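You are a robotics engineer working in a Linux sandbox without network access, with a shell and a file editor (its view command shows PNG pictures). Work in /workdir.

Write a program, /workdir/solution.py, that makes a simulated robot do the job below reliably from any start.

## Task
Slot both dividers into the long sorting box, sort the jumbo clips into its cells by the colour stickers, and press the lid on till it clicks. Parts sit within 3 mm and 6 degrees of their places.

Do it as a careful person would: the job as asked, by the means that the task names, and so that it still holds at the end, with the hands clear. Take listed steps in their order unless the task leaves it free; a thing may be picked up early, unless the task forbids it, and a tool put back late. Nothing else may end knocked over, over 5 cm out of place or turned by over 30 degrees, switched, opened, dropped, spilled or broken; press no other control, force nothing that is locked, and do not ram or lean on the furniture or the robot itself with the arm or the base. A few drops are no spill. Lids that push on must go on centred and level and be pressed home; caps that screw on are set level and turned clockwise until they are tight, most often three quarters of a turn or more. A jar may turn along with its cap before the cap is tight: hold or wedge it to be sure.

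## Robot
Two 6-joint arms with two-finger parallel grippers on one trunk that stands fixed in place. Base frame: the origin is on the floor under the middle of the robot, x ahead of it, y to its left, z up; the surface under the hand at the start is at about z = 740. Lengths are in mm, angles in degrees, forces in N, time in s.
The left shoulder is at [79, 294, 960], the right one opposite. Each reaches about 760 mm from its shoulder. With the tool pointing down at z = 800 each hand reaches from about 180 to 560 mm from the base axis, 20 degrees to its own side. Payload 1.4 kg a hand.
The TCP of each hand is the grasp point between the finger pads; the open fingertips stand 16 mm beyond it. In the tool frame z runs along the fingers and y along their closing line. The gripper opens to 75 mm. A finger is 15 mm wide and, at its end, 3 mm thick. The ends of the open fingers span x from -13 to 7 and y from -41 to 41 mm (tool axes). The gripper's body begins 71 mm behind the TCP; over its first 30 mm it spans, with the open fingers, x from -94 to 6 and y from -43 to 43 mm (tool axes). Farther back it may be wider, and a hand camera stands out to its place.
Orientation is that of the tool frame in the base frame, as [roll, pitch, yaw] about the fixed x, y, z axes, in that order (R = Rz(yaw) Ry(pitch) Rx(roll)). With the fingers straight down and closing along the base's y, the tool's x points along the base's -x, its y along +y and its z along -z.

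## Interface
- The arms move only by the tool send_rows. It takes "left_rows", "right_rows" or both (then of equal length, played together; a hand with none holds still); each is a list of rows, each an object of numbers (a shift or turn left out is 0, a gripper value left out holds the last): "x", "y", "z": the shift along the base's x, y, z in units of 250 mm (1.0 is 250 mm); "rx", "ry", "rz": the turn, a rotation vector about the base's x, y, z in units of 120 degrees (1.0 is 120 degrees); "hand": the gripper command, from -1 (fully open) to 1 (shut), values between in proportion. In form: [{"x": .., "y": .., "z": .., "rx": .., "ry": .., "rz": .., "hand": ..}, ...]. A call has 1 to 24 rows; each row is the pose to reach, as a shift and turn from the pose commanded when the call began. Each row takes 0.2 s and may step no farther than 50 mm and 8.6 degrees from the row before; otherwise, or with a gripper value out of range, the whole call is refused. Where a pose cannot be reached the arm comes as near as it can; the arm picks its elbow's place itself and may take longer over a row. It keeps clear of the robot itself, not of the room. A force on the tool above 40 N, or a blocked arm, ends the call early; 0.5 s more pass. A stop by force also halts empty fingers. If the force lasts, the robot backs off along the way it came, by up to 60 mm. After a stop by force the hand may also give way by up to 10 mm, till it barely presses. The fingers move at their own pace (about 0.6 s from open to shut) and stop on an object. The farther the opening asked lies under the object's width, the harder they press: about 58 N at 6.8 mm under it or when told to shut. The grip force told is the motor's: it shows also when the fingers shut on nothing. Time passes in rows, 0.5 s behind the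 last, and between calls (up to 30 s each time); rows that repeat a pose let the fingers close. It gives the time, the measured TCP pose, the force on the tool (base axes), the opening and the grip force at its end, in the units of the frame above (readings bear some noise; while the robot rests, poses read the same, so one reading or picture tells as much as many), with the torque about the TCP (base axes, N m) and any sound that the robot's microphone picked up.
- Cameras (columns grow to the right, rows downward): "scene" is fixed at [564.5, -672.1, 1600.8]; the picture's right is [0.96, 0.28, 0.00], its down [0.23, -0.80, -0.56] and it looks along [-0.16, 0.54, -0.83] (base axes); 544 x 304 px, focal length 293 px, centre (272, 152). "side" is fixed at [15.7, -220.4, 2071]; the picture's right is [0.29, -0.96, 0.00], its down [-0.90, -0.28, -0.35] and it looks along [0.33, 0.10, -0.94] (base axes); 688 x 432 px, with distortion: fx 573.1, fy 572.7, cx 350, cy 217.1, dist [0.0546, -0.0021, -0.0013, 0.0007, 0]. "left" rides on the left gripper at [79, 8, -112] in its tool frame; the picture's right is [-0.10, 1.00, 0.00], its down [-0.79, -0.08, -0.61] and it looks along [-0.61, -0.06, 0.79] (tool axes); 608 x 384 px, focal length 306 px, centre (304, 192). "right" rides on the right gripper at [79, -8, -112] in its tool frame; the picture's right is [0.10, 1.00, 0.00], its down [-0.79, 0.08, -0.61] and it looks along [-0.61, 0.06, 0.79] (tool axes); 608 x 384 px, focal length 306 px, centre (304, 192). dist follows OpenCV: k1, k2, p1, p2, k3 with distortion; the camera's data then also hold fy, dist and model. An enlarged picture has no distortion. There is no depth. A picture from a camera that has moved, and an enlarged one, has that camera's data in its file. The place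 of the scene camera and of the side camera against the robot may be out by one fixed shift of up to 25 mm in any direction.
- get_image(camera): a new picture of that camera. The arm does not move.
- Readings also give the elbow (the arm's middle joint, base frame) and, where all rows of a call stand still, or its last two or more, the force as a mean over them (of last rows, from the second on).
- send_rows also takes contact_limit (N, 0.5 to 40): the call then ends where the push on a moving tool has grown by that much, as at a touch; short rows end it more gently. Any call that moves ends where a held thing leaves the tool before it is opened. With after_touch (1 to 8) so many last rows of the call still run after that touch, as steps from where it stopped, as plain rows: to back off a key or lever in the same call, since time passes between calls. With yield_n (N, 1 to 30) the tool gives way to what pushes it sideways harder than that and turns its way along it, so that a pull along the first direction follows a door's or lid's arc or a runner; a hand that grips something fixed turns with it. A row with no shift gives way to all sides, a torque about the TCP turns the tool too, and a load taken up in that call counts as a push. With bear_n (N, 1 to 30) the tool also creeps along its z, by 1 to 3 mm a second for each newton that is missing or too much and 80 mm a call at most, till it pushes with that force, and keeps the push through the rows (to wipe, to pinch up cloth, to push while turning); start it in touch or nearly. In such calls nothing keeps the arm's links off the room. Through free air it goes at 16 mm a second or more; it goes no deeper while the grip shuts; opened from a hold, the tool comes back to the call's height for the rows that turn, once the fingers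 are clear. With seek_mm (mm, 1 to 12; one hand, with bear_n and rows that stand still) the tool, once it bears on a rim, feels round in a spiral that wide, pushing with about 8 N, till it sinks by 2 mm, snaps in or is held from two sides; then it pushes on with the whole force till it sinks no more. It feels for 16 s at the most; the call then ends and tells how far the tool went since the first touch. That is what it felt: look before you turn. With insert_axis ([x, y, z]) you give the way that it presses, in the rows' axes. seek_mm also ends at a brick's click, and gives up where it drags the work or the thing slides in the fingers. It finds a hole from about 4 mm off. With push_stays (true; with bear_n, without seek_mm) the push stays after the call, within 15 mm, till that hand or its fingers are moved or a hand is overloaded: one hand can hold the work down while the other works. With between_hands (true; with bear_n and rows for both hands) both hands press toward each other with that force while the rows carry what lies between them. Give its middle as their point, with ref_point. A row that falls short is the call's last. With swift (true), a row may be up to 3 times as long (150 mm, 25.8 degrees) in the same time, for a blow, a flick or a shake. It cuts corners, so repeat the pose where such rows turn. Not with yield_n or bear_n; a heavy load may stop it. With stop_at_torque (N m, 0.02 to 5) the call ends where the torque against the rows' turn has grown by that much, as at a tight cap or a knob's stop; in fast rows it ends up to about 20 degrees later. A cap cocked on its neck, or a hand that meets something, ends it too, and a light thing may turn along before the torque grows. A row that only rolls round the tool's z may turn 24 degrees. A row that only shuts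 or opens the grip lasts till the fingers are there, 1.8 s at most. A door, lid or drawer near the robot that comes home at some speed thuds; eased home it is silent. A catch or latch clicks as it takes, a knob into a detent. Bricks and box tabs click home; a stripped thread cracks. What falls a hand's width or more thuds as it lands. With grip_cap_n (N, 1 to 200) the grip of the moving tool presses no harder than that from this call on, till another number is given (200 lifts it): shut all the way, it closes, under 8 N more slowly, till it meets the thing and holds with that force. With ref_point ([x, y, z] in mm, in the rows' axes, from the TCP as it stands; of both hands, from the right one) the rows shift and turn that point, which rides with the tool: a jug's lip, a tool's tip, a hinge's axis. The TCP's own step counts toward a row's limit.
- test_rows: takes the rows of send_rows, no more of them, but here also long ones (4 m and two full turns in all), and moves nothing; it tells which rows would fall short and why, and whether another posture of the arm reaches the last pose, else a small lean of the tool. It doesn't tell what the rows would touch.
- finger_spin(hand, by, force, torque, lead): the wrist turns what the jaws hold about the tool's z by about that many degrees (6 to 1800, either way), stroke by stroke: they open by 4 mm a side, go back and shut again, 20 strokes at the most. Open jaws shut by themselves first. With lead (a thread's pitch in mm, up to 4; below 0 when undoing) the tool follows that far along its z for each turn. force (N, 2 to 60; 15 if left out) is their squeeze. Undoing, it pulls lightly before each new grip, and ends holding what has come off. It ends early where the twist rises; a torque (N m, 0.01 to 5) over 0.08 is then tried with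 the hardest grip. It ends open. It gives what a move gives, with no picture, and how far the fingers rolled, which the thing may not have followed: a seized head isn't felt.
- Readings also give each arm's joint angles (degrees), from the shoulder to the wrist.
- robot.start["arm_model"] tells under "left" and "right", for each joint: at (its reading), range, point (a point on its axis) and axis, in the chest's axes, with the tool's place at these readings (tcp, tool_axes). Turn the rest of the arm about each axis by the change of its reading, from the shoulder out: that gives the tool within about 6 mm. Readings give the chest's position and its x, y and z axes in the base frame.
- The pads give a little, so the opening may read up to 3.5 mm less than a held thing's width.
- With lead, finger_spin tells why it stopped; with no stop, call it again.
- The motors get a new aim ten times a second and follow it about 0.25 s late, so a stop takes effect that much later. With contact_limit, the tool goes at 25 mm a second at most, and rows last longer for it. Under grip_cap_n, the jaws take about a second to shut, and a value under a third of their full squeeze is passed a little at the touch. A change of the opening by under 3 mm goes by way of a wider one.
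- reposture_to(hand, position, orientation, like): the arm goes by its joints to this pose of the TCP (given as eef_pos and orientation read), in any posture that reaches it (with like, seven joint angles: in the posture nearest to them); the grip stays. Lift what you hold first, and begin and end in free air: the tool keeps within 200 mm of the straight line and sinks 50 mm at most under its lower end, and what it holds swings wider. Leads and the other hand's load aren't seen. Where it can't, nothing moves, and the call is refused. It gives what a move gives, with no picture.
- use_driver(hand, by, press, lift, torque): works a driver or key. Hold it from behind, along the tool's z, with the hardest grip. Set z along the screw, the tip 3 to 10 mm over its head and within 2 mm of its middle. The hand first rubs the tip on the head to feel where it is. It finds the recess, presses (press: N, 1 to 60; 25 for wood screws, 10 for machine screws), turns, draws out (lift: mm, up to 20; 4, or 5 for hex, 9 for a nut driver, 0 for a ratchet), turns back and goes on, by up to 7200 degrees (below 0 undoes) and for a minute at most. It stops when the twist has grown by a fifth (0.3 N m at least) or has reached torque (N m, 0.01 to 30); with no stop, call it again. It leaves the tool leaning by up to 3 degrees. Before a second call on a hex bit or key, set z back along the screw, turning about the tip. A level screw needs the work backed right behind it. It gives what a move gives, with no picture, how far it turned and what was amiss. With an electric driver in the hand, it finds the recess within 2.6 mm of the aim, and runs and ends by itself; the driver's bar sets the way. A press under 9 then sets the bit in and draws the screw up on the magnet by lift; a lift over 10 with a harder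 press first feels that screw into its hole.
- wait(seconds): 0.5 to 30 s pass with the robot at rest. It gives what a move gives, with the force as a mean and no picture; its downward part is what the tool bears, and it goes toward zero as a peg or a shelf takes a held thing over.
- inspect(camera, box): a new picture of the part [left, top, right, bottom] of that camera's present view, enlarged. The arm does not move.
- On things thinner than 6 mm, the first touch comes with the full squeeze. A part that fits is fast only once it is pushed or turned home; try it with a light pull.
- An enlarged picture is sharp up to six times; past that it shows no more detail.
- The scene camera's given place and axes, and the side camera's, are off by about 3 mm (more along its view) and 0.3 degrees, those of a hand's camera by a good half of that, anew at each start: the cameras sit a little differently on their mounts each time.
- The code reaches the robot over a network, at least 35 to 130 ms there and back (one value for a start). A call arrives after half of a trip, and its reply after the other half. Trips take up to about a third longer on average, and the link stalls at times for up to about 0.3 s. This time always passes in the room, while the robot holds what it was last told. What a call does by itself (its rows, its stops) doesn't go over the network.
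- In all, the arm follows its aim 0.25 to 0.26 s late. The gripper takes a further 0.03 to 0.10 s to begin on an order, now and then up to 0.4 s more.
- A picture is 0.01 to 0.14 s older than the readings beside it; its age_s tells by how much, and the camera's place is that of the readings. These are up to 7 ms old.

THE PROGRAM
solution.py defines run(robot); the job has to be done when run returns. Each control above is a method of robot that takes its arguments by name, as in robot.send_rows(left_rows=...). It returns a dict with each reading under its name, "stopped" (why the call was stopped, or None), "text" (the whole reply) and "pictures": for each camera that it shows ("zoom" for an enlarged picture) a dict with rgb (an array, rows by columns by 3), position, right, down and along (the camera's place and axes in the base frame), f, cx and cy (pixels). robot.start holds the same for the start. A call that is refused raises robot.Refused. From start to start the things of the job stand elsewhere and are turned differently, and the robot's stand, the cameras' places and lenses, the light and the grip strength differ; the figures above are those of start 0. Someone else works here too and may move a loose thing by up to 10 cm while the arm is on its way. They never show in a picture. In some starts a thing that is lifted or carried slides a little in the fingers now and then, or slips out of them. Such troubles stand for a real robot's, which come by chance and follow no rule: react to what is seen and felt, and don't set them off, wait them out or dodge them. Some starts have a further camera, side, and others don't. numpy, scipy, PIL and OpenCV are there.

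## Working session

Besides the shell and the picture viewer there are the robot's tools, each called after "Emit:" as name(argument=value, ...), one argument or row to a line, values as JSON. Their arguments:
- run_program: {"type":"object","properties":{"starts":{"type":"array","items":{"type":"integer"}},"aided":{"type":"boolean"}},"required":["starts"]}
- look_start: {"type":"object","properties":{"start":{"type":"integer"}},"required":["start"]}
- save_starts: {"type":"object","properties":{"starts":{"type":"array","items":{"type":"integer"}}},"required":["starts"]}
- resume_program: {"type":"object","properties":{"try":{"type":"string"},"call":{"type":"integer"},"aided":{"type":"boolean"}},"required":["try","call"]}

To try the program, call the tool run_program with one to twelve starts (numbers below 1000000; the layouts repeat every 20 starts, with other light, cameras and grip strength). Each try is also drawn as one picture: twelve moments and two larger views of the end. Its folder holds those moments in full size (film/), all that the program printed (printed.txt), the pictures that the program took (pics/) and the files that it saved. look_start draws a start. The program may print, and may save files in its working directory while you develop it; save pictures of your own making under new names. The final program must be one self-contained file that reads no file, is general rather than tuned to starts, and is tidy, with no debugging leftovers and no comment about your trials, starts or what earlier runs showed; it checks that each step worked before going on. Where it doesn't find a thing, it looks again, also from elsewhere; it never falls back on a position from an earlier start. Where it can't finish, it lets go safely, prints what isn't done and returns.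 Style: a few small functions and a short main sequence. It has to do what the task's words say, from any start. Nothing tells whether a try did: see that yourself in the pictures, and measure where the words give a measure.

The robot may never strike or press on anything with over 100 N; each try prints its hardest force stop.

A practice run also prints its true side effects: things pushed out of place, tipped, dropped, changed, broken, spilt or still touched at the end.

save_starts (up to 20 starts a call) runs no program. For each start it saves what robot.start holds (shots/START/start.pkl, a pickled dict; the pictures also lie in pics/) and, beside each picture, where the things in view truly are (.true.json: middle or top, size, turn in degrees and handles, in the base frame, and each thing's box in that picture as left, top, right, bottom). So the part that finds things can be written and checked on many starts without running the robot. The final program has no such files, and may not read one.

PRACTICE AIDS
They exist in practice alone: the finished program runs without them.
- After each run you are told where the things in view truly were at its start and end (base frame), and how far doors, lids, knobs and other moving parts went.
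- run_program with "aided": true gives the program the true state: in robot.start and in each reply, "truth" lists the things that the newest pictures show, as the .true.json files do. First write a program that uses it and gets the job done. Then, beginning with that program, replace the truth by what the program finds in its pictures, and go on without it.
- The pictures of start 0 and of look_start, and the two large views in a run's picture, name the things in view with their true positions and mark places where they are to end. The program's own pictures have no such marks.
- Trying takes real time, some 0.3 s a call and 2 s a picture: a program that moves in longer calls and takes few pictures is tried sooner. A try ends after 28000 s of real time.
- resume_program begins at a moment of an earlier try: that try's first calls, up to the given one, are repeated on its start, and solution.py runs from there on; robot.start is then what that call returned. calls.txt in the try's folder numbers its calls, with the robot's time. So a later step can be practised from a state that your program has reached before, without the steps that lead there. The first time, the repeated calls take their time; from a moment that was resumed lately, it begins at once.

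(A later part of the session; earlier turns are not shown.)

Emit:
run_program(
  starts=[400,401,402,403,405,406,409,411,414,416,417,419],
  aided=false,
)

```text
start 400: the program ran to its end; ended at 767 s after 572 calls; force stops 0; side effects: none; picture: runs/050_start400/film.png
truly, at the start (base frame, mm): long sorting box middle [424.0, -113.0, 750.0], turned 176.0 degrees; box divider middle [467.0, -250.0, 755.0], turned -67.0 degrees; box divider middle [487.0, -296.0, 755.0], turned -67.0 degrees; jumbo clip middle [422.0, 181.0, 751.0], turned -111.0 degrees; jumbo clip middle [400.0, 100.0, 751.0], turned 59.0 degrees; jumbo clip middle [467.0, 166.0, 751.0], turned -103.0 degrees; jumbo clip middle [443.0, 85.0, 751.0], turned 90.0 degrees; jumbo clip middle [506.0, 151.0, 751.0], turned -95.0 degrees; jumbo clip middle [483.0, 72.0, 751.0], turned 60.0 degrees; jumbo clip middle [549.0, 137.0, 751.0], turned 75.0 degrees; jumbo clip middle [529.0, 59.0, 751.0], turned -116.0 degrees; jumbo clip middle [595.0, 124.0, 751.0], turned -116.0 degrees; jumbo clip middle [569.0, 43.0, 751.0], turned -116.0 degrees; long box lid middle [480.0, -456.0, 744.0], turned -126.0 degrees; slotted block middle [477.0, -273.0, 747.0], turned -67.0 degrees; ribbed sorting mat middle [496.0, 112.0, 745.0], turned -107.0 degrees
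truly, at the end (base frame, mm): long sorting box middle [423.0, -117.0, 750.0], turned 176.0 degrees; box divider middle [394.0, -115.0, 751.0], turned -4.0 degrees; box divider middle [453.0, -119.0, 751.0], turned -4.0 degrees; jumbo clip middle [364.0, -102.0, 744.0], turned 172.0 degrees; jumbo clip middle [482.0, -106.0, 743.0], turned -2.0 degrees; jumbo clip middle [422.0, -135.0, 744.0], turned -4.0 degrees; jumbo clip middle [424.0, -100.0, 743.0], turned -6.0 degrees; jumbo clip middle [362.0, -125.0, 744.0], turned -4.0 degrees; jumbo clip middle [364.0, -100.0, 743.0], turned -5.0 degrees; jumbo clip middle [427.0, -108.0, 744.0], turned 2.0 degrees; jumbo clip middle [423.0, -132.0, 743.0], turned -179.0 degrees; jumbo clip middle [481.0, -102.0, 744.0], turned -4.0 degrees; jumbo clip middle [361.0, -126.0, 743.0], turned -177.0 degrees; long box lid middle [423.0, -117.0, 758.0], turned 177.0 degrees; slotted block middle [476.0, -272.0, 747.0], turned -67.0 degrees
The dividers are in, the clips are sorted and the lid has clicked on.

start 401: the program ran to its end; ended at 642 s after 526 calls; force stops 0; side effects: none; picture: runs/050_start401/film.png
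truly, at the start (base frame, mm): long sorting box middle [510.0, -255.0, 750.0], turned 34.0 degrees; box divider middle [379.0, -335.0, 755.0], turned -94.0 degrees; box divider middle [375.0, -385.0, 755.0], turned -94.0 degrees; jumbo clip middle [392.0, 37.0, 751.0], turned -87.0 degrees; jumbo clip middle [405.0, -46.0, 751.0], turned 84.0 degrees; jumbo clip middle [439.0, 42.0, 751.0], turned -78.0 degrees; jumbo clip middle [451.0, -42.0, 751.0], turned 114.0 degrees; jumbo clip middle [481.0, 45.0, 751.0], turned -71.0 degrees; jumbo clip middle [492.0, -37.0, 751.0], turned 84.0 degrees; jumbo clip middle [526.0, 50.0, 751.0], turned 99.0 degrees; jumbo clip middle [540.0, -30.0, 751.0], turned -92.0 degrees; jumbo clip middle [573.0, 57.0, 751.0], turned -91.0 degrees; jumbo clip middle [583.0, -27.0, 751.0], turned -91.0 degrees; long box lid middle [469.0, -531.0, 744.0], turned -121.0 degrees; slotted block middle [377.0, -360.0, 747.0], turned -94.0 degrees; ribbed sorting mat middle [488.0, 5.0, 745.0], turned -83.0 degrees
truly, at the end (base frame, mm): long sorting box middle [509.0, -250.0, 750.0], turned 35.0 degrees; box divider middle [534.0, -233.0, 751.0], turned -145.0 degrees; box divider middle [485.0, -266.0, 751.0], turned -145.0 degrees; jumbo clip middle [568.0, -226.0, 743.0], turned -159.0 degrees; jumbo clip middle [465.0, -291.0, 743.0], turned 41.0 degrees; jumbo clip middle [504.0, -239.0, 743.0], turned -160.0 degrees; jumbo clip middle [516.0, -256.0, 743.0], turned 34.0 degrees; jumbo clip middle [553.0, -202.0, 743.0], turned -155.0 degrees; jumbo clip middle [569.0, -228.0, 744.0], turned 37.0 degrees; jumbo clip middle [514.0, -255.0, 744.0], turned 36.0 degrees; jumbo clip middle [505.0, -239.0, 744.0], turned -143.0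 degrees; jumbo clip middle [462.0, -290.0, 744.0], turned -145.0 degrees; jumbo clip middle [550.0, -206.0, 744.0], turned -146.0 degrees; long box lid middle [509.0, -250.0, 758.0], turned -145.0 degrees; slotted block middle [377.0, -360.0, 747.0], turned -94.0 degrees
The dividers are in, the clips are sorted and the lid has clicked on.

start 402: the program ran to its end; ended at 725 s after 541 calls; force stops 0; side effects: none; picture: runs/050_start402/film.png
truly, at the start (base frame, mm): long sorting box middle [273.0, -147.0, 750.0], turned 52.0 degrees; box divider middle [315.0, -279.0, 755.0], turned -85.0 degrees; box divider middle [319.0, -329.0, 755.0], turned -85.0 degrees; jumbo clip middle [204.0, 121.0, 751.0], turned -96.0 degrees; jumbo clip middle [203.0, 37.0, 751.0], turned 74.0 degrees; jumbo clip middle [251.0, 118.0, 751.0], turned -88.0 degrees; jumbo clip middle [249.0, 34.0, 751.0], turned 105.0 degrees; jumbo clip middle [293.0, 114.0, 751.0], turned -80.0 degrees; jumbo clip middle [291.0, 31.0, 751.0], turned 75.0 degrees; jumbo clip middle [339.0, 111.0, 751.0], turned 89.0 degrees; jumbo clip middle [339.0, 31.0, 751.0], turned -101.0 degrees; jumbo clip middle [386.0, 110.0, 751.0], turned -101.0 degrees; jumbo clip middle [381.0, 26.0, 751.0], turned -101.0 degrees; long box lid middle [273.0, -483.0, 744.0], turned 86.0 degrees; ribbed sorting mat middle [294.0, 73.0, 745.0], turned -92.0 degrees; sorting chart middle [573.0, -120.0, 873.0], turned -89.0 degrees
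truly, at the end (base frame, mm): long sorting box middle [268.0, -143.0, 750.0], turned 53.0 degrees; box divider middle [286.0, -119.0, 751.0], turned -128.0 degrees; box divider middle [250.0, -167.0, 751.0], turned 53.0 degrees; jumbo clip middle [307.0, -102.0, 744.0], turned -127.0 degrees; jumbo clip middle [246.0, -200.0, 744.0], turned 55.0 degrees; jumbo clip middle [265.0, -135.0, 744.0], turned -128.0 degrees; jumbo clip middle [280.0, -150.0, 743.0], turned 53.0 degrees; jumbo clip middle [296.0, -87.0, 744.0], turned -129.0 degrees; jumbo clip middle [313.0, -104.0, 743.0], turned 57.0 degrees; jumbo clip middle [278.0, -152.0, 744.0], turned 44.0 degrees; jumbo clip middle [262.0, -134.0, 743.0], turned -116.0 degrees; jumbo clip middle [243.0, -201.0, 743.0], turned -122.0 degrees; jumbo clip middle [299.0, -91.0, 743.0], turned -127.0 degrees; long box lid middle [268.0, -143.0, 758.0], turned -127.0 degrees; slotted block middle [317.0, -304.0, 747.0], turned -85.0 degrees; inner lead USB-A plug middle [570.0, -682.0, 754.0], turned 90.0 degrees
The dividers are in, the clips are sorted and the lid has clicked on.

start 403: the program ran to its end; ended at 660 s after 523 calls; force stops 0; side effects: none; picture: runs/050_start403/film.png
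truly, at the start (base frame, mm): long sorting box middle [284.0, -70.0, 750.0], turned 33.0 degrees; box divider middle [254.0, -196.0, 755.0], turned -89.0 degrees; box divider middle [255.0, -246.0, 755.0], turned -89.0 degrees; jumbo clip middle [248.0, 199.0, 751.0], turned -86.0 degrees; jumbo clip middle [249.0, 115.0, 751.0], turned 107.0 degrees; jumbo clip middle [291.0, 197.0, 751.0], turned -78.0 degrees; jumbo clip middle [291.0, 114.0, 751.0], turned 77.0 degrees; jumbo clip middle [336.0, 196.0, 751.0], turned 92.0 degrees; jumbo clip middle [339.0, 115.0, 751.0], turned -99.0 degrees; jumbo clip middle [384.0, 197.0, 751.0], turned -99.0 degrees; jumbo clip middle [382.0, 112.0, 751.0], turned -99.0 degrees; long box lid middle [373.0, -367.0, 744.0], turned -108.0 degrees; ribbed sorting mat middle [293.0, 156.0, 745.0], turned -90.0 degrees; slotted block middle [254.0, -220.0, 747.0], turned -89.0 degrees; sorting chart middle [566.0, -90.0, 873.0], turned -88.0 degrees
truly, at the end (base frame, mm): long sorting box middle [285.0, -70.0, 750.0], turned 33.0 degrees; box divider middle [310.0, -54.0, 751.0], turned 33.0 degrees; box divider middle [260.0, -87.0, 751.0], turned 34.0 degrees; jumbo clip middle [345.0, -52.0, 744.0], turned -147.0 degrees; jumbo clip middle [242.0, -116.0, 744.0], turned 34.0 degrees; jumbo clip middle [276.0, -62.0, 744.0], turned 45.0 degrees; jumbo clip middle [292.0, -83.0, 743.0], turned 44.0 degrees; jumbo clip middle [325.0, -21.0, 744.0], turned -147.0 degrees; jumbo clip middle [342.0, -46.0, 743.0], turned 34.0 degrees; jumbo clip middle [296.0, -80.0, 744.0], turned 22.0 degrees; jumbo clip middle [277.0, -58.0, 743.0], turned -149.0 degrees; jumbo clip middle [239.0, -113.0, 743.0], turned 30.0 degrees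; jumbo clip middle [329.0, -28.0, 743.0], turned 33.0 degrees; long box lid middle [285.0, -70.0, 758.0], turned -147.0 degrees; slotted block middle [254.0, -220.0, 747.0], turned -88.0 degrees; ribbed sorting mat middle [331.0, 157.0, 745.0], turned -91.0 degrees
The dividers are in, the clips are sorted and the lid has clicked on.

start 405: the program ran to its end; ended at 651 s after 508 calls; force stops 0; side effects: none; picture: runs/050_start405/film.png
truly, at the start (base frame, mm): long sorting box middle [424.0, -188.0, 750.0], turned 3.0 degrees; box divider middle [384.0, -321.0, 755.0], turned -65.0 degrees; box divider middle [404.0, -366.0, 755.0], turned -65.0 degrees; jumbo clip middle [351.0, 77.0, 751.0], turned -85.0 degrees; jumbo clip middle [366.0, -6.0, 751.0], turned 85.0 degrees; jumbo clip middle [397.0, 82.0, 751.0], turned -77.0 degrees; jumbo clip middle [411.0, -1.0, 751.0], turned 116.0 degrees; jumbo clip middle [439.0, 87.0, 751.0], turned -69.0 degrees; jumbo clip middle [453.0, 5.0, 751.0], turned 86.0 degrees; jumbo clip middle [484.0, 93.0, 751.0], turned 101.0 degrees; jumbo clip middle [500.0, 13.0, 751.0], turned -90.0 degrees; jumbo clip middle [531.0, 101.0, 751.0], turned -90.0 degrees; jumbo clip middle [543.0, 17.0, 751.0], turned -90.0 degrees; long box lid middle [519.0, -404.0, 744.0], turned -98.0 degrees; slotted block middle [394.0, -343.0, 747.0], turned -65.0 degrees; ribbed sorting mat middle [447.0, 47.0, 745.0], turned -81.0 degrees
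truly, at the end (base frame, mm): long sorting box middle [422.0, -182.0, 750.0], turned 3.0 degrees; box divider middle [452.0, -181.0, 751.0], turned 3.0 degrees; box divider middle [392.0, -183.0, 751.0], turned 3.0 degrees; jumbo clip middle [483.0, -193.0, 743.0], turned -177.0 degrees; jumbo clip middle [363.0, -194.0, 743.0], turned 10.0 degrees; jumbo clip middle [422.0, -175.0, 743.0], turned -177.0 degrees; jumbo clip middle [425.0, -199.0, 744.0], turned 5.0 degrees; jumbo clip middle [482.0, -167.0, 743.0], turned -177.0 degrees; jumbo clip middle [484.0, -194.0, 744.0], turned 9.0 degrees; jumbo clip middle [423.0, -193.0, 743.0], turned 6.0 degrees; jumbo clip middle [422.0, -164.0, 744.0], turned -177.0 degrees; jumbo clip middle [359.0, -192.0, 744.0], turned -177.0 degrees; jumbo clip middle [481.0, -168.0, 744.0], turned 167.0 degrees; long box lid middle [422.0, -182.0, 758.0], turned 3.0 degrees; slotted block middle [393.0, -341.0, 747.0], turned -65.0 degrees
The dividers are in, the clips are sorted and the lid has clicked on.

start 406: the program ran to its end; ended at 793 s after 603 calls; force stops 0; side effects: none; picture: runs/050_start406/film.png
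truly, at the start (base frame, mm): long sorting box middle [516.0, -179.0, 750.0], turned -137.0 degrees; box divider middle [437.0, -327.0, 755.0], turned -113.0 degrees; box divider middle [418.0, -373.0, 755.0], turned -113.0 degrees; jumbo clip middle [416.0, 101.0, 751.0], turned -99.0 degrees; jumbo clip middle [411.0, 17.0, 751.0], turned 71.0 degrees; jumbo clip middle [463.0, 95.0, 751.0], turned -90.0 degrees; jumbo clip middle [456.0, 11.0, 751.0], turned 102.0 degrees; jumbo clip middle [505.0, 89.0, 751.0], turned -83.0 degrees; jumbo clip middle [498.0, 7.0, 751.0], turned 72.0 degrees; jumbo clip middle [550.0, 85.0, 751.0], turned 87.0 degrees; jumbo clip middle [546.0, 4.0, 751.0], turned -104.0 degrees; jumbo clip middle [597.0, 82.0, 751.0], turned -103.0 degrees; jumbo clip middle [589.0, -3.0, 751.0], turned -104.0 degrees; long box lid middle [577.0, -385.0, 744.0], turned -83.0 degrees; ribbed sorting mat middle [503.0, 49.0, 745.0], turned -95.0 degrees; slotted block middle [428.0, -350.0, 747.0], turned -113.0 degrees
truly, at the end (base frame, mm): long sorting box middle [511.0, -174.0, 750.0], turned -136.0 degrees; box divider middle [489.0, -194.0, 751.0], turned -136.0 degrees; box divider middle [533.0, -153.0, 751.0], turned -136.0 degrees; jumbo clip middle [461.0, -204.0, 744.0], turned -129.0 degrees; jumbo clip middle [547.0, -122.0, 743.0], turned 44.0 degrees; jumbo clip middle [519.0, -183.0, 743.0], turned -132.0 degrees; jumbo clip middle [501.0, -165.0, 743.0], turned 45.0 degrees; jumbo clip middle [474.0, -225.0, 743.0], turned -136.0 degrees; jumbo clip middle [460.0, -206.0, 743.0], turned 48.0 degrees; jumbo clip middle [500.0, -163.0, 744.0], turned 41.0 degrees; jumbo clip middle [523.0, -180.0, 744.0], turned -134.0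 degrees; jumbo clip middle [539.0, -122.0, 744.0], turned 44.0 degrees; jumbo clip middle [473.0, -226.0, 744.0], turned -153.0 degrees; long box lid middle [511.0, -174.0, 758.0], turned 44.0 degrees; slotted block middle [427.0, -351.0, 747.0], turned -113.0 degrees
The dividers are in, the clips are sorted and the lid has clicked on.

start 409: the program ran to its end; ended at 596 s after 488 calls; force stops 0; side effects: none; picture: runs/050_start409/film.png
truly, at the start (base frame, mm): long sorting box middle [403.0, -57.0, 750.0], turned 85.0 degrees; box divider middle [299.0, -201.0, 755.0], turned -85.0 degrees; box divider middle [304.0, -251.0, 755.0], turned -85.0 degrees; jumbo clip middle [260.0, 250.0, 751.0], turned -98.0 degrees; jumbo clip middle [255.0, 165.0, 751.0], turned 72.0 degrees; jumbo clip middle [306.0, 245.0, 751.0], turned -90.0 degrees; jumbo clip middle [300.0, 160.0, 751.0], turned 103.0 degrees; jumbo clip middle [348.0, 239.0, 751.0], turned -83.0 degrees; jumbo clip middle [342.0, 156.0, 751.0], turned 73.0 degrees; jumbo clip middle [393.0, 235.0, 751.0], turned 87.0 degrees; jumbo clip middle [390.0, 154.0, 751.0], turned -103.0 degrees; jumbo clip middle [441.0, 232.0, 751.0], turned -103.0 degrees; jumbo clip middle [433.0, 148.0, 751.0], turned -103.0 degrees; long box lid middle [405.0, -313.0, 744.0], turned -74.0 degrees; ribbed sorting mat middle [347.0, 198.0, 745.0], turned -95.0 degrees; slotted block middle [301.0, -225.0, 747.0], turned -85.0 degrees
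truly, at the end (base frame, mm): long sorting box middle [398.0, -54.0, 750.0], turned 85.0 degrees; box divider middle [400.0, -24.0, 751.0], turned -95.0 degrees; box divider middle [395.0, -84.0, 751.0], turned 85.0 degrees; jumbo clip middle [415.0, 4.0, 744.0], turned 85.0 degrees; jumbo clip middle [404.0, -116.0, 743.0], turned 88.0 degrees; jumbo clip middle [382.0, -49.0, 744.0], turned -87.0 degrees; jumbo clip middle [411.0, -55.0, 743.0], turned 85.0 degrees; jumbo clip middle [396.0, 7.0, 744.0], turned -95.0 degrees; jumbo clip middle [416.0, 5.0, 743.0], turned 102.0 degrees; jumbo clip middle [411.0, -54.0, 744.0], turned 85.0 degrees; jumbo clip middle [389.0, -55.0, 743.0], turned -99.0 degrees; jumbo clip middle [399.0, -114.0, 744.0], turned 85.0 degrees; jumbo clip middle [392.0, 6.0, 743.0], turned -93.0 degrees; long box lid middle [398.0, -54.0, 758.0], turned 85.0 degrees; slotted block middle [302.0, -225.0, 747.0], turned -85.0 degrees; ribbed sorting mat middle [347.0, 198.0, 745.0], turned -95.0 degrees
The dividers are in, the clips are sorted and the lid has clicked on.

start 411: the program ran to its end; ended at 701 s after 550 calls; force stops 0; side effects: none; picture: runs/050_start411/film.png
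truly, at the start (base frame, mm): long sorting box middle [449.0, -132.0, 750.0], turned 109.0 degrees; box divider middle [360.0, -302.0, 755.0], turned -84.0 degrees; box divider middle [365.0, -351.0, 755.0], turned -84.0 degrees; jumbo clip middle [373.0, 154.0, 751.0], turned -94.0 degrees; jumbo clip middle [376.0, 69.0, 751.0], turned 77.0 degrees; jumbo clip middle [420.0, 153.0, 751.0], turned -85.0 degrees; jumbo clip middle [421.0, 68.0, 751.0], turned 107.0 degrees; jumbo clip middle [462.0, 150.0, 751.0], turned -78.0 degrees; jumbo clip middle [463.0, 68.0, 751.0], turned 77.0 degrees; jumbo clip middle [508.0, 150.0, 751.0], turned 92.0 degrees; jumbo clip middle [511.0, 69.0, 751.0], turned -99.0 degrees; jumbo clip middle [555.0, 151.0, 751.0], turned -98.0 degrees; jumbo clip middle [554.0, 67.0, 751.0], turned -98.0 degrees; long box lid middle [457.0, -361.0, 744.0], turned 83.0 degrees; ribbed sorting mat middle [464.0, 110.0, 745.0], turned -90.0 degrees; slotted block middle [362.0, -326.0, 747.0], turned -84.0 degrees
truly, at the end (base frame, mm): long sorting box middle [443.0, -132.0, 750.0], turned 113.0 degrees; box divider middle [431.0, -105.0, 751.0], turned -67.0 degrees; box divider middle [455.0, -160.0, 751.0], turned -67.0 degrees; jumbo clip middle [435.0, -68.0, 744.0], turned -68.0 degrees; jumbo clip middle [476.0, -181.0, 743.0], turned -69.0 degrees; jumbo clip middle [432.0, -137.0, 743.0], turned -62.0 degrees; jumbo clip middle [452.0, -126.0, 743.0], turned 120.0 degrees; jumbo clip middle [408.0, -82.0, 743.0], turned -68.0 degrees; jumbo clip middle [427.0, -71.0, 743.0], turned 108.0 degrees; jumbo clip middle [451.0, -130.0, 744.0], turned 118.0 degrees; jumbo clip middle [429.0, -139.0, 744.0], turned -66.0 degrees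; jumbo clip middle [476.0, -184.0, 744.0], turned -68.0 degrees; jumbo clip middle [409.0, -80.0, 744.0], turned -57.0 degrees; long box lid middle [443.0, -132.0, 758.0], turned -67.0 degrees; slotted block middle [362.0, -325.0, 747.0], turned -84.0 degrees
The dividers are in, the clips are sorted and the lid has clicked on.

start 414: the program ran to its end; ended at 660 s after 485 calls; force stops 0; side effects: none; picture: runs/050_start414/film.png
truly, at the start (base frame, mm): long sorting box middle [457.0, -159.0, 750.0], turned -86.0 degrees; box divider middle [375.0, -241.0, 755.0], turned -80.0 degrees; box divider middle [384.0, -290.0, 755.0], turned -80.0 degrees; jumbo clip middle [316.0, 121.0, 751.0], turned -73.0 degrees; jumbo clip middle [348.0, 43.0, 751.0], turned 97.0 degrees; jumbo clip middle [361.0, 136.0, 751.0], turned -65.0 degrees; jumbo clip middle [391.0, 57.0, 751.0], turned 128.0 degrees; jumbo clip middle [401.0, 149.0, 751.0], turned -57.0 degrees; jumbo clip middle [431.0, 71.0, 751.0], turned 98.0 degrees; jumbo clip middle [444.0, 164.0, 751.0], turned 113.0 degrees; jumbo clip middle [475.0, 90.0, 751.0], turned -78.0 degrees; jumbo clip middle [488.0, 182.0, 751.0], turned -78.0 degrees; jumbo clip middle [517.0, 102.0, 751.0], turned -78.0 degrees; long box lid middle [514.0, -436.0, 744.0], turned 105.0 degrees; slotted block middle [379.0, -265.0, 747.0], turned -80.0 degrees; ribbed sorting mat middle [417.0, 111.0, 745.0], turned -69.0 degrees
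truly, at the end (base frame, mm): long sorting box middle [441.0, -161.0, 750.0], turned -89.0 degrees; box divider middle [442.0, -191.0, 751.0], turned -89.0 degrees; box divider middle [440.0, -131.0, 751.0], turned 92.0 degrees; jumbo clip middle [433.0, -217.0, 743.0], turned -89.0 degrees; jumbo clip middle [427.0, -103.0, 743.0], turned 103.0 degrees; jumbo clip middle [455.0, -159.0, 743.0], turned -88.0 degrees; jumbo clip middle [434.0, -161.0, 743.0], turned 91.0 degrees; jumbo clip middle [456.0, -221.0, 743.0], turned -93.0 degrees; jumbo clip middle [432.0, -219.0, 744.0], turned 92.0 degrees; jumbo clip middle [423.0, -160.0, 744.0], turned 91.0 degrees; jumbo clip middle [454.0, -165.0, 744.0], turned -77.0 degrees; jumbo clip middle [422.0, -100.0, 744.0], turned -90.0 degrees; jumbo clip middle [454.0, -219.0, 744.0], turned -89.0 degrees; long box lid middle [441.0, -161.0, 759.0], turned -89.0 degrees; slotted block middle [379.0, -265.0, 747.0], turned -80.0 degrees; ribbed sorting mat middle [417.0, 112.0, 745.0], turned -70.0 degrees
The dividers are in, the clips are sorted and the lid has clicked on.

start 416: the program ran to its end; ended at 760 s after 560 calls; force stops 0; side effects: none; picture: runs/050_start416/film.png
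truly, at the start (base frame, mm): long sorting box middle [468.0, -142.0, 750.0], turned -104.0 degrees; box divider middle [491.0, -308.0, 755.0], turned -83.0 degrees; box divider middle [497.0, -358.0, 755.0], turned -83.0 degrees; jumbo clip middle [359.0, 120.0, 751.0], turned -79.0 degrees; jumbo clip middle [383.0, 39.0, 751.0], turned 92.0 degrees; jumbo clip middle [404.0, 131.0, 751.0], turned -70.0 degrees; jumbo clip middle [427.0, 49.0, 751.0], turned 122.0 degrees; jumbo clip middle [446.0, 139.0, 751.0], turned -63.0 degrees; jumbo clip middle [468.0, 60.0, 751.0], turned 92.0 degrees; jumbo clip middle [490.0, 151.0, 751.0], turned 107.0 degrees; jumbo clip middle [514.0, 74.0, 751.0], turned -84.0 degrees; jumbo clip middle [535.0, 164.0, 751.0], turned -83.0 degrees; jumbo clip middle [556.0, 82.0, 751.0], turned -83.0 degrees; long box lid middle [468.0, -456.0, 744.0], turned -2.0 degrees; ribbed sorting mat middle [458.0, 101.0, 745.0], turned -75.0 degrees; slotted block middle [494.0, -333.0, 747.0], turned -83.0 degrees
truly, at the end (base frame, mm): long sorting box middle [463.0, -138.0, 750.0], turned -106.0 degrees; box divider middle [455.0, -166.0, 751.0], turned -106.0 degrees; box divider middle [471.0, -109.0, 751.0], turned -106.0 degrees; jumbo clip middle [437.0, -192.0, 743.0], turned -102.0 degrees; jumbo clip middle [471.0, -80.0, 743.0], turned 74.0 degrees; jumbo clip middle [477.0, -142.0, 743.0], turned -114.0 degrees; jumbo clip middle [456.0, -133.0, 743.0], turned 75.0 degrees; jumbo clip middle [461.0, -197.0, 743.0], turned -105.0 degrees; jumbo clip middle [436.0, -191.0, 744.0], turned 74.0 degrees; jumbo clip middle [448.0, -131.0, 744.0], turned 79.0 degrees; jumbo clip middle [476.0, -144.0, 744.0], turned -107.0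 degrees; jumbo clip middle [462.0, -76.0, 744.0], turned -106.0 degrees; jumbo clip middle [454.0, -197.0, 744.0], turned -112.0 degrees; long box lid middle [463.0, -138.0, 758.0], turned 74.0 degrees; slotted block middle [494.0, -333.0, 747.0], turned -83.0 degrees
The dividers are in, the clips are sorted and the lid has clicked on.

start 417: the program ran to its end; ended at 554 s after 444 calls; force stops 0; side effects: none; picture: runs/050_start417/film.png
truly, at the start (base frame, mm): long sorting box middle [339.0, -100.0, 750.0], turned -33.0 degrees; box divider middle [230.0, -244.0, 755.0], turned -124.0 degrees; jumbo clip middle [245.0, 139.0, 751.0], turned -96.0 degrees; jumbo clip middle [244.0, 55.0, 751.0], turned 74.0 degrees; jumbo clip middle [291.0, 136.0, 751.0], turned -88.0 degrees; jumbo clip middle [289.0, 52.0, 751.0], turned 105.0 degrees; jumbo clip middle [334.0, 132.0, 751.0], turned -80.0 degrees; jumbo clip middle [331.0, 49.0, 751.0], turned 75.0 degrees; jumbo clip middle [379.0, 130.0, 751.0], turned 90.0 degrees; jumbo clip middle [379.0, 49.0, 751.0], turned -101.0 degrees; jumbo clip middle [427.0, 129.0, 751.0], turned -101.0 degrees; jumbo clip middle [422.0, 44.0, 751.0], turned -101.0 degrees; long box lid middle [363.0, -403.0, 744.0], turned -88.0 degrees; ribbed sorting mat middle [334.0, 91.0, 745.0], turned -92.0 degrees; slotted block middle [216.0, -265.0, 747.0], turned -124.0 degrees; sorting chart middle [577.0, -43.0, 873.0], turned -90.0 degrees
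truly, at the end (base frame, mm): long sorting box middle [338.0, -103.0, 750.0], turned -34.0 degrees; box divider middle [313.0, -86.0, 751.0], turned 146.0 degrees; box divider middle [362.0, -120.0, 751.0], turned 146.0 degrees; jumbo clip middle [381.0, -147.0, 744.0], turned 145.0 degrees; jumbo clip middle [277.0, -82.0, 743.0], turned 143.0 degrees; jumbo clip middle [344.0, -92.0, 744.0], turned 146.0 degrees; jumbo clip middle [331.0, -116.0, 743.0], turned -33.0 degrees; jumbo clip middle [396.0, -120.0, 744.0], turned 146.0 degrees; jumbo clip middle [380.0, -147.0, 743.0], turned -28.0 degrees; jumbo clip middle [332.0, -113.0, 744.0], turned -37.0 degrees; jumbo clip middle [345.0, -93.0, 743.0], turned 147.0 degrees; jumbo clip middle [284.0, -76.0, 744.0], turned -37.0 degrees; jumbo clip middle [393.0, -127.0, 743.0], turned 146.0 degrees; long box lid middle [338.0, -103.0, 758.0], turned -34.0 degrees; slotted block middle [238.0, -234.0, 747.0], turned -124.0 degrees; ribbed sorting mat middle [335.0, 92.0, 745.0], turned -92.0 degrees
The dividers are in, the clips are sorted and the lid has clicked on.

start 419: the program ran to its end; ended at 561 s after 455 calls; force stops 0; side effects: none; picture: runs/050_start419/film.png
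truly, at the start (base frame, mm): long sorting box middle [328.0, -114.0, 750.0], turned 171.0 degrees; box divider middle [265.0, -274.0, 755.0], turned -66.0 degrees; box divider middle [285.0, -320.0, 755.0], turned -66.0 degrees; jumbo clip middle [255.0, 170.0, 751.0], turned -88.0 degrees; jumbo clip middle [267.0, 86.0, 751.0], turned 83.0 degrees; jumbo clip middle [302.0, 173.0, 751.0], turned -79.0 degrees; jumbo clip middle [312.0, 90.0, 751.0], turned 113.0 degrees; jumbo clip middle [344.0, 176.0, 751.0], turned -72.0 degrees; jumbo clip middle [354.0, 93.0, 751.0], turned 83.0 degrees; jumbo clip middle [389.0, 180.0, 751.0], turned 98.0 degrees; jumbo clip middle [401.0, 100.0, 751.0], turned -93.0 degrees; jumbo clip middle [437.0, 186.0, 751.0], turned -92.0 degrees; jumbo clip middle [444.0, 101.0, 751.0], turned -92.0 degrees; long box lid middle [393.0, -299.0, 744.0], turned 89.0 degrees; ribbed sorting mat middle [351.0, 135.0, 745.0], turned -84.0 degrees; slotted block middle [275.0, -296.0, 747.0], turned -66.0 degrees
truly, at the end (base frame, mm): long sorting box middle [327.0, -112.0, 750.0], turned 172.0 degrees; box divider middle [298.0, -108.0, 751.0], turned -8.0 degrees; box divider middle [357.0, -116.0, 751.0], turned -8.0 degrees; jumbo clip middle [271.0, -94.0, 744.0], turned -7.0 degrees; jumbo clip middle [390.0, -109.0, 743.0], turned -8.0 degrees; jumbo clip middle [323.0, -117.0, 744.0], turned -8.0 degrees; jumbo clip middle [327.0, -97.0, 743.0], turned 3.0 degrees; jumbo clip middle [265.0, -117.0, 743.0], turned 2.0 degrees; jumbo clip middle [270.0, -91.0, 743.0], turned -7.0 degrees; jumbo clip middle [326.0, -95.0, 744.0], turned 170.0 degrees; jumbo clip middle [322.0, -120.0, 743.0], turned 1.0 degrees; jumbo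 clip middle [388.0, -109.0, 744.0], turned -9.0 degrees; jumbo clip middle [266.0, -115.0, 744.0], turned -10.0 degrees; long box lid middle [328.0, -111.0, 759.0], turned -8.0 degrees; slotted block middle [275.0, -296.0, 747.0], turned -66.0 degrees; ribbed sorting mat middle [352.0, 135.0, 745.0], turned -84.0 degrees
The dividers are in, the clips are sorted and the lid has clicked on.
```

```bash
cd /workdir && cmp solution.py tmp/final_050.py && echo same; ls -d runs/050_*; for d in runs/050_*; do echo "== $d"; cat $d/printed.txt | tail -15; done
```

```text
same
runs/050_start400
runs/050_start401
runs/050_start402
runs/050_start403
runs/050_start405
runs/050_start406
runs/050_start409
runs/050_start411
runs/050_start414
runs/050_start416
runs/050_start417
runs/050_start419
== runs/050_start400
The dividers are in, the clips are sorted and the lid has clicked on.
== runs/050_start401
The dividers are in, the clips are sorted and the lid has clicked on.
== runs/050_start402
The dividers are in, the clips are sorted and the lid has clicked on.
== runs/050_start403
The dividers are in, the clips are sorted and the lid has clicked on.
== runs/050_start405
The dividers are in, the clips are sorted and the lid has clicked on.
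== runs/050_start406
The dividers are in, the clips are sorted and the lid has clicked on.
== runs/050_start409
The dividers are in, the clips are sorted and the lid has clicked on.
== runs/050_start411
The dividers are in, the clips are sorted and the lid has clicked on.
== runs/050_start414
The dividers are in, the clips are sorted and the lid has clicked on.
== runs/050_start416
The dividers are in, the clips are sorted and the lid has clicked on.
== runs/050_start417
The dividers are in, the clips are sorted and the lid has clicked on.
== runs/050_start419
The dividers are in, the clips are sorted and the lid has clicked on.
```

```bash
cd /workdir && d=$(ls -d runs/050_* | head -1); ls $d; ls $d/film; head -20 $d/calls.txt; cat tools/pics.py
```

```text
calls.txt
film
film.png
pics
printed.txt
solution.py
00_0s.png
01_39s.png
02_68s.png
03_105s.png
04_131s.png
05_186s.png
06_233s.png
07_325s.png
08_403s.png
09_566s.png
10_664s.png
11_767s.png
1 0.1 s inspect
2 0.1 s inspect
3 1.1 s send_rows
4 4.1 s send_rows
5 6.9 s send_rows
6 6.9 s inspect
7 9.1 s send_rows
8 9.1 s inspect
9 11.0 s send_rows
10 11.1 s inspect
11 13.3 s send_rows
12 13.4 s inspect
13 15.8 s send_rows
14 15.9 s inspect
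15 18.3 s send_rows
16 18.4 s inspect
17 20.7 s send_rows
18 20.8 s inspect
19 23.1 s send_rows
20 23.1 s inspect
"""python tools/pics.py COLS SCALE RUN a b [RUN a b ..]: raw pictures of calls a..b -> tmp/a.png"""
import sys,glob,cv2,numpy as np
n,k=int(sys.argv[1]),float(sys.argv[2]); A=sys.argv[3:]; ims=[]
for run,a,b in zip(A[::3],A[1::3],A[2::3]):
    for c in range(int(a),int(b)+1):
        for f in glob.glob(f'/workdir/runs/{run}/pics/{c:03d}_*.png'):
            im=cv2.resize(cv2.imread(f),(int(608*k),int(384*k)),interpolation=cv2.INTER_AREA); cv2.putText(im,f'{run[9:]} {c}',(3,14),0,.5,(0,255,255),1); ims.append(im)
ims+=[ims[0]*0]*(-len(ims)%n)
cv2.imwrite('/workdir/tmp/a.png',np.vstack([np.hstack(ims[i:i+n]) for i in range(0,len(ims),n)]))
```

```bash
cd /workdir && for d in runs/050_*; do echo "== $d $(wc -l < $d/calls.txt) $(tail -1 $d/calls.txt)"; awk 'NF>4' $d/calls.txt | head -20; done; grep -n "^def \|^class \|    def " solution.py
```

```text
== runs/050_start400 572 572 767.0 s send_rows
== runs/050_start401 526 526 642.3 s send_rows
== runs/050_start402 541 541 724.8 s send_rows
== runs/050_start403 523 523 659.5 s send_rows
== runs/050_start405 508 508 651.0 s send_rows
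== runs/050_start406 603 603 792.7 s send_rows
== runs/050_start409 488 488 595.5 s send_rows
== runs/050_start411 550 550 700.7 s send_rows
== runs/050_start414 485 485 659.8 s send_rows
== runs/050_start416 560 560 759.9 s send_rows
== runs/050_start417 444 444 553.7 s send_rows
== runs/050_start419 455 455 561.3 s send_rows
20:def pose(x=0, y=0, z=0, rx=0, ry=0, rz=0):
28:def twist(m):
33:def carry(m, points):
37:def heading(m):
41:def level(m, z):
46:def first(pair):
50:def apart(a, b):
59:def line(a, b, bright, step=2.0):
65:def arc(x, y, radius, start=0, end=360, n=40):
71:def cuboid(size, eye):
83:def wire(path, radius, eye):
96:def brightest(rgb):
100:def whiteness(rgb):
104:def paleness(rgb):
108:def woodiness(rgb):
112:def contrast(rgb):
123:class View:
126:    def __init__(self, picture, camera, hulls=()):
135:    def project(self, points):
139:    def sample(self, pixels):
142:    def colours(self, at, points):
148:    def colour(self, at, points):
151:    def flatten(self, plane, half, mm):
157:def edge_maps(grey, faint):
170:def search(view, shape, plane, radius, turns, count=1):
194:def find_edges(view, shape, outline, at, reach):
219:def fit(view, shape, guess, slack, reaches=(3, 1.5, .6)):
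230:        def misses(c):
242:def support(hits, least=.4):
260:def finger_outline(opening):
269:def gripper_hulls(opening):
278:class Trouble(Exception):
282:class Arm:
285:    def __init__(self, robot, side):
300:    def chain(self, joints):
309:    def forward(self, joints):
312:    def solve(self, target, joints=(10, 40, 80, 55, 90, 0)):
326:    def room(self, target):
337:    def tool(self):
340:    def read(self, reply):
348:    def call(self, control, **arguments):
354:    def send(self, poses, opening=None, **options):
368:    def ramp(self, begin, end, rows):
375:    def paced(self, begin, end, step):
381:    def angles(self, target):
386:    def move(self, *targets, opening=None, step=35.0, **options):
399:    def settle(self, target, gain, opening=None):
409:    def slide(self, *shifts, step=2.0, **options):
416:    def grip(self, opening, **options):
419:    def calibrate(self, sightings, height):
421:        def places(offsets):
424:        def misses(x):
435:    def displace(self, shift):
439:    def look(self, points=None, masked=True):
454:    def find_fingers(self):
478:def rings(eye):
484:def box_outline(eye):
490:def block_outline(eye):
497:def divider_outline(eye):
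508:def upright_outline(eye):
540:def refine(view, shape, guess, slack):
546:def match(view, shape, guess, radius, slack=FLAT, turn=6):
558:def extent(shape, at, margin):
564:def see(arm, shape, guess, radius=8, slack=FLAT, least=.6):
572:def see_in_hand(arm, shape, held, slack, least):
574:    def merit(found):
586:def around(at, length, width):
591:def disc(x, y, radius):
595:def tint(colour, white):
607:def stance(lean, side=0):
612:def raised(m):
616:def facing(arm, at, hold):
621:def reach(arms, places, holds):
627:def plan(arms, places, holds):
633:def travel(arm, target, opening=None):
638:def swing(arm, target):
645:def rise(arm):
652:def line_up(arm, wanted, height, points, tolerance, opening=None):
666:def viewpoint(arm, spot, height, roll):
675:def overlook(arm, spot, height, roll, size=300):
689:class Bench:
692:    def __init__(self, robot):
699:    def box(self):
702:    def use(self, arm):
712:    def survey(self):
720:    def plausible(self, view, shape, at):
730:    def matches(self, view, spot, shape):
741:    def find(self, shape, arm=None):
743:        def guesses():
761:    def track(self, shape, radius=10):
767:    def calibrate(self):
787:    def over_box(self, seat, hold, shape=BOX):
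806:def holding(arm):
810:def on_edge(arm):
814:def check_hold(arm):
819:def lower(arm, drop, step=3):
826:def grasp(arm, least, most, force):
841:def release(arm, *openings):
848:def put_down(arm, place):
856:def let_go(arm):
865:def persist(bench, step, *arguments, between=rise, tries=3):
875:def pinch(bench, shape, holds, width):
885:def draw(bench, shape, holds, width, shift):
905:def pick_divider(bench, slot):
922:    def wanted():
935:def insert_divider(bench, slot, hold):
956:def seat_divider(bench, slot, hold):
968:def slot_divider(bench, slot):
969:    def fetch(bench):
987:def on_table(at):
991:def within(at, thing, length, width):
995:def sunk(bench, at):
999:def mouth(cell):
1004:def clip_hold(at, lean, side=0):
1009:def cell_of(bench, arm, at):
1019:def find_clips(bench):
1038:def route(bench, clip):
1052:def draw_mat(bench, clips):
1063:def pick_clip(arm, shape, at, hold):
1065:    def wanted():
1077:def drop_clip(bench, cell, hold):
1090:def perched(bench, cell):
1098:def clip_near(arm, guess):
1106:def move_clip(bench, clip):
1135:def sort_clips(bench):
1164:def lid_is_on(bench, depth):
1175:def pick_lid(bench):
1183:    def wanted():
1196:def set_lid(bench, hold):
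1210:def press_lid(bench, hold):
1224:def clicked(bench):
1228:def close_lid(bench):
1229:    def put_on(bench):
1236:    def press(bench, hold):
1251:def workable(bench, box):
1258:def draw_box(bench):
1267:def get_ready(bench):
1273:def run(robot):
```

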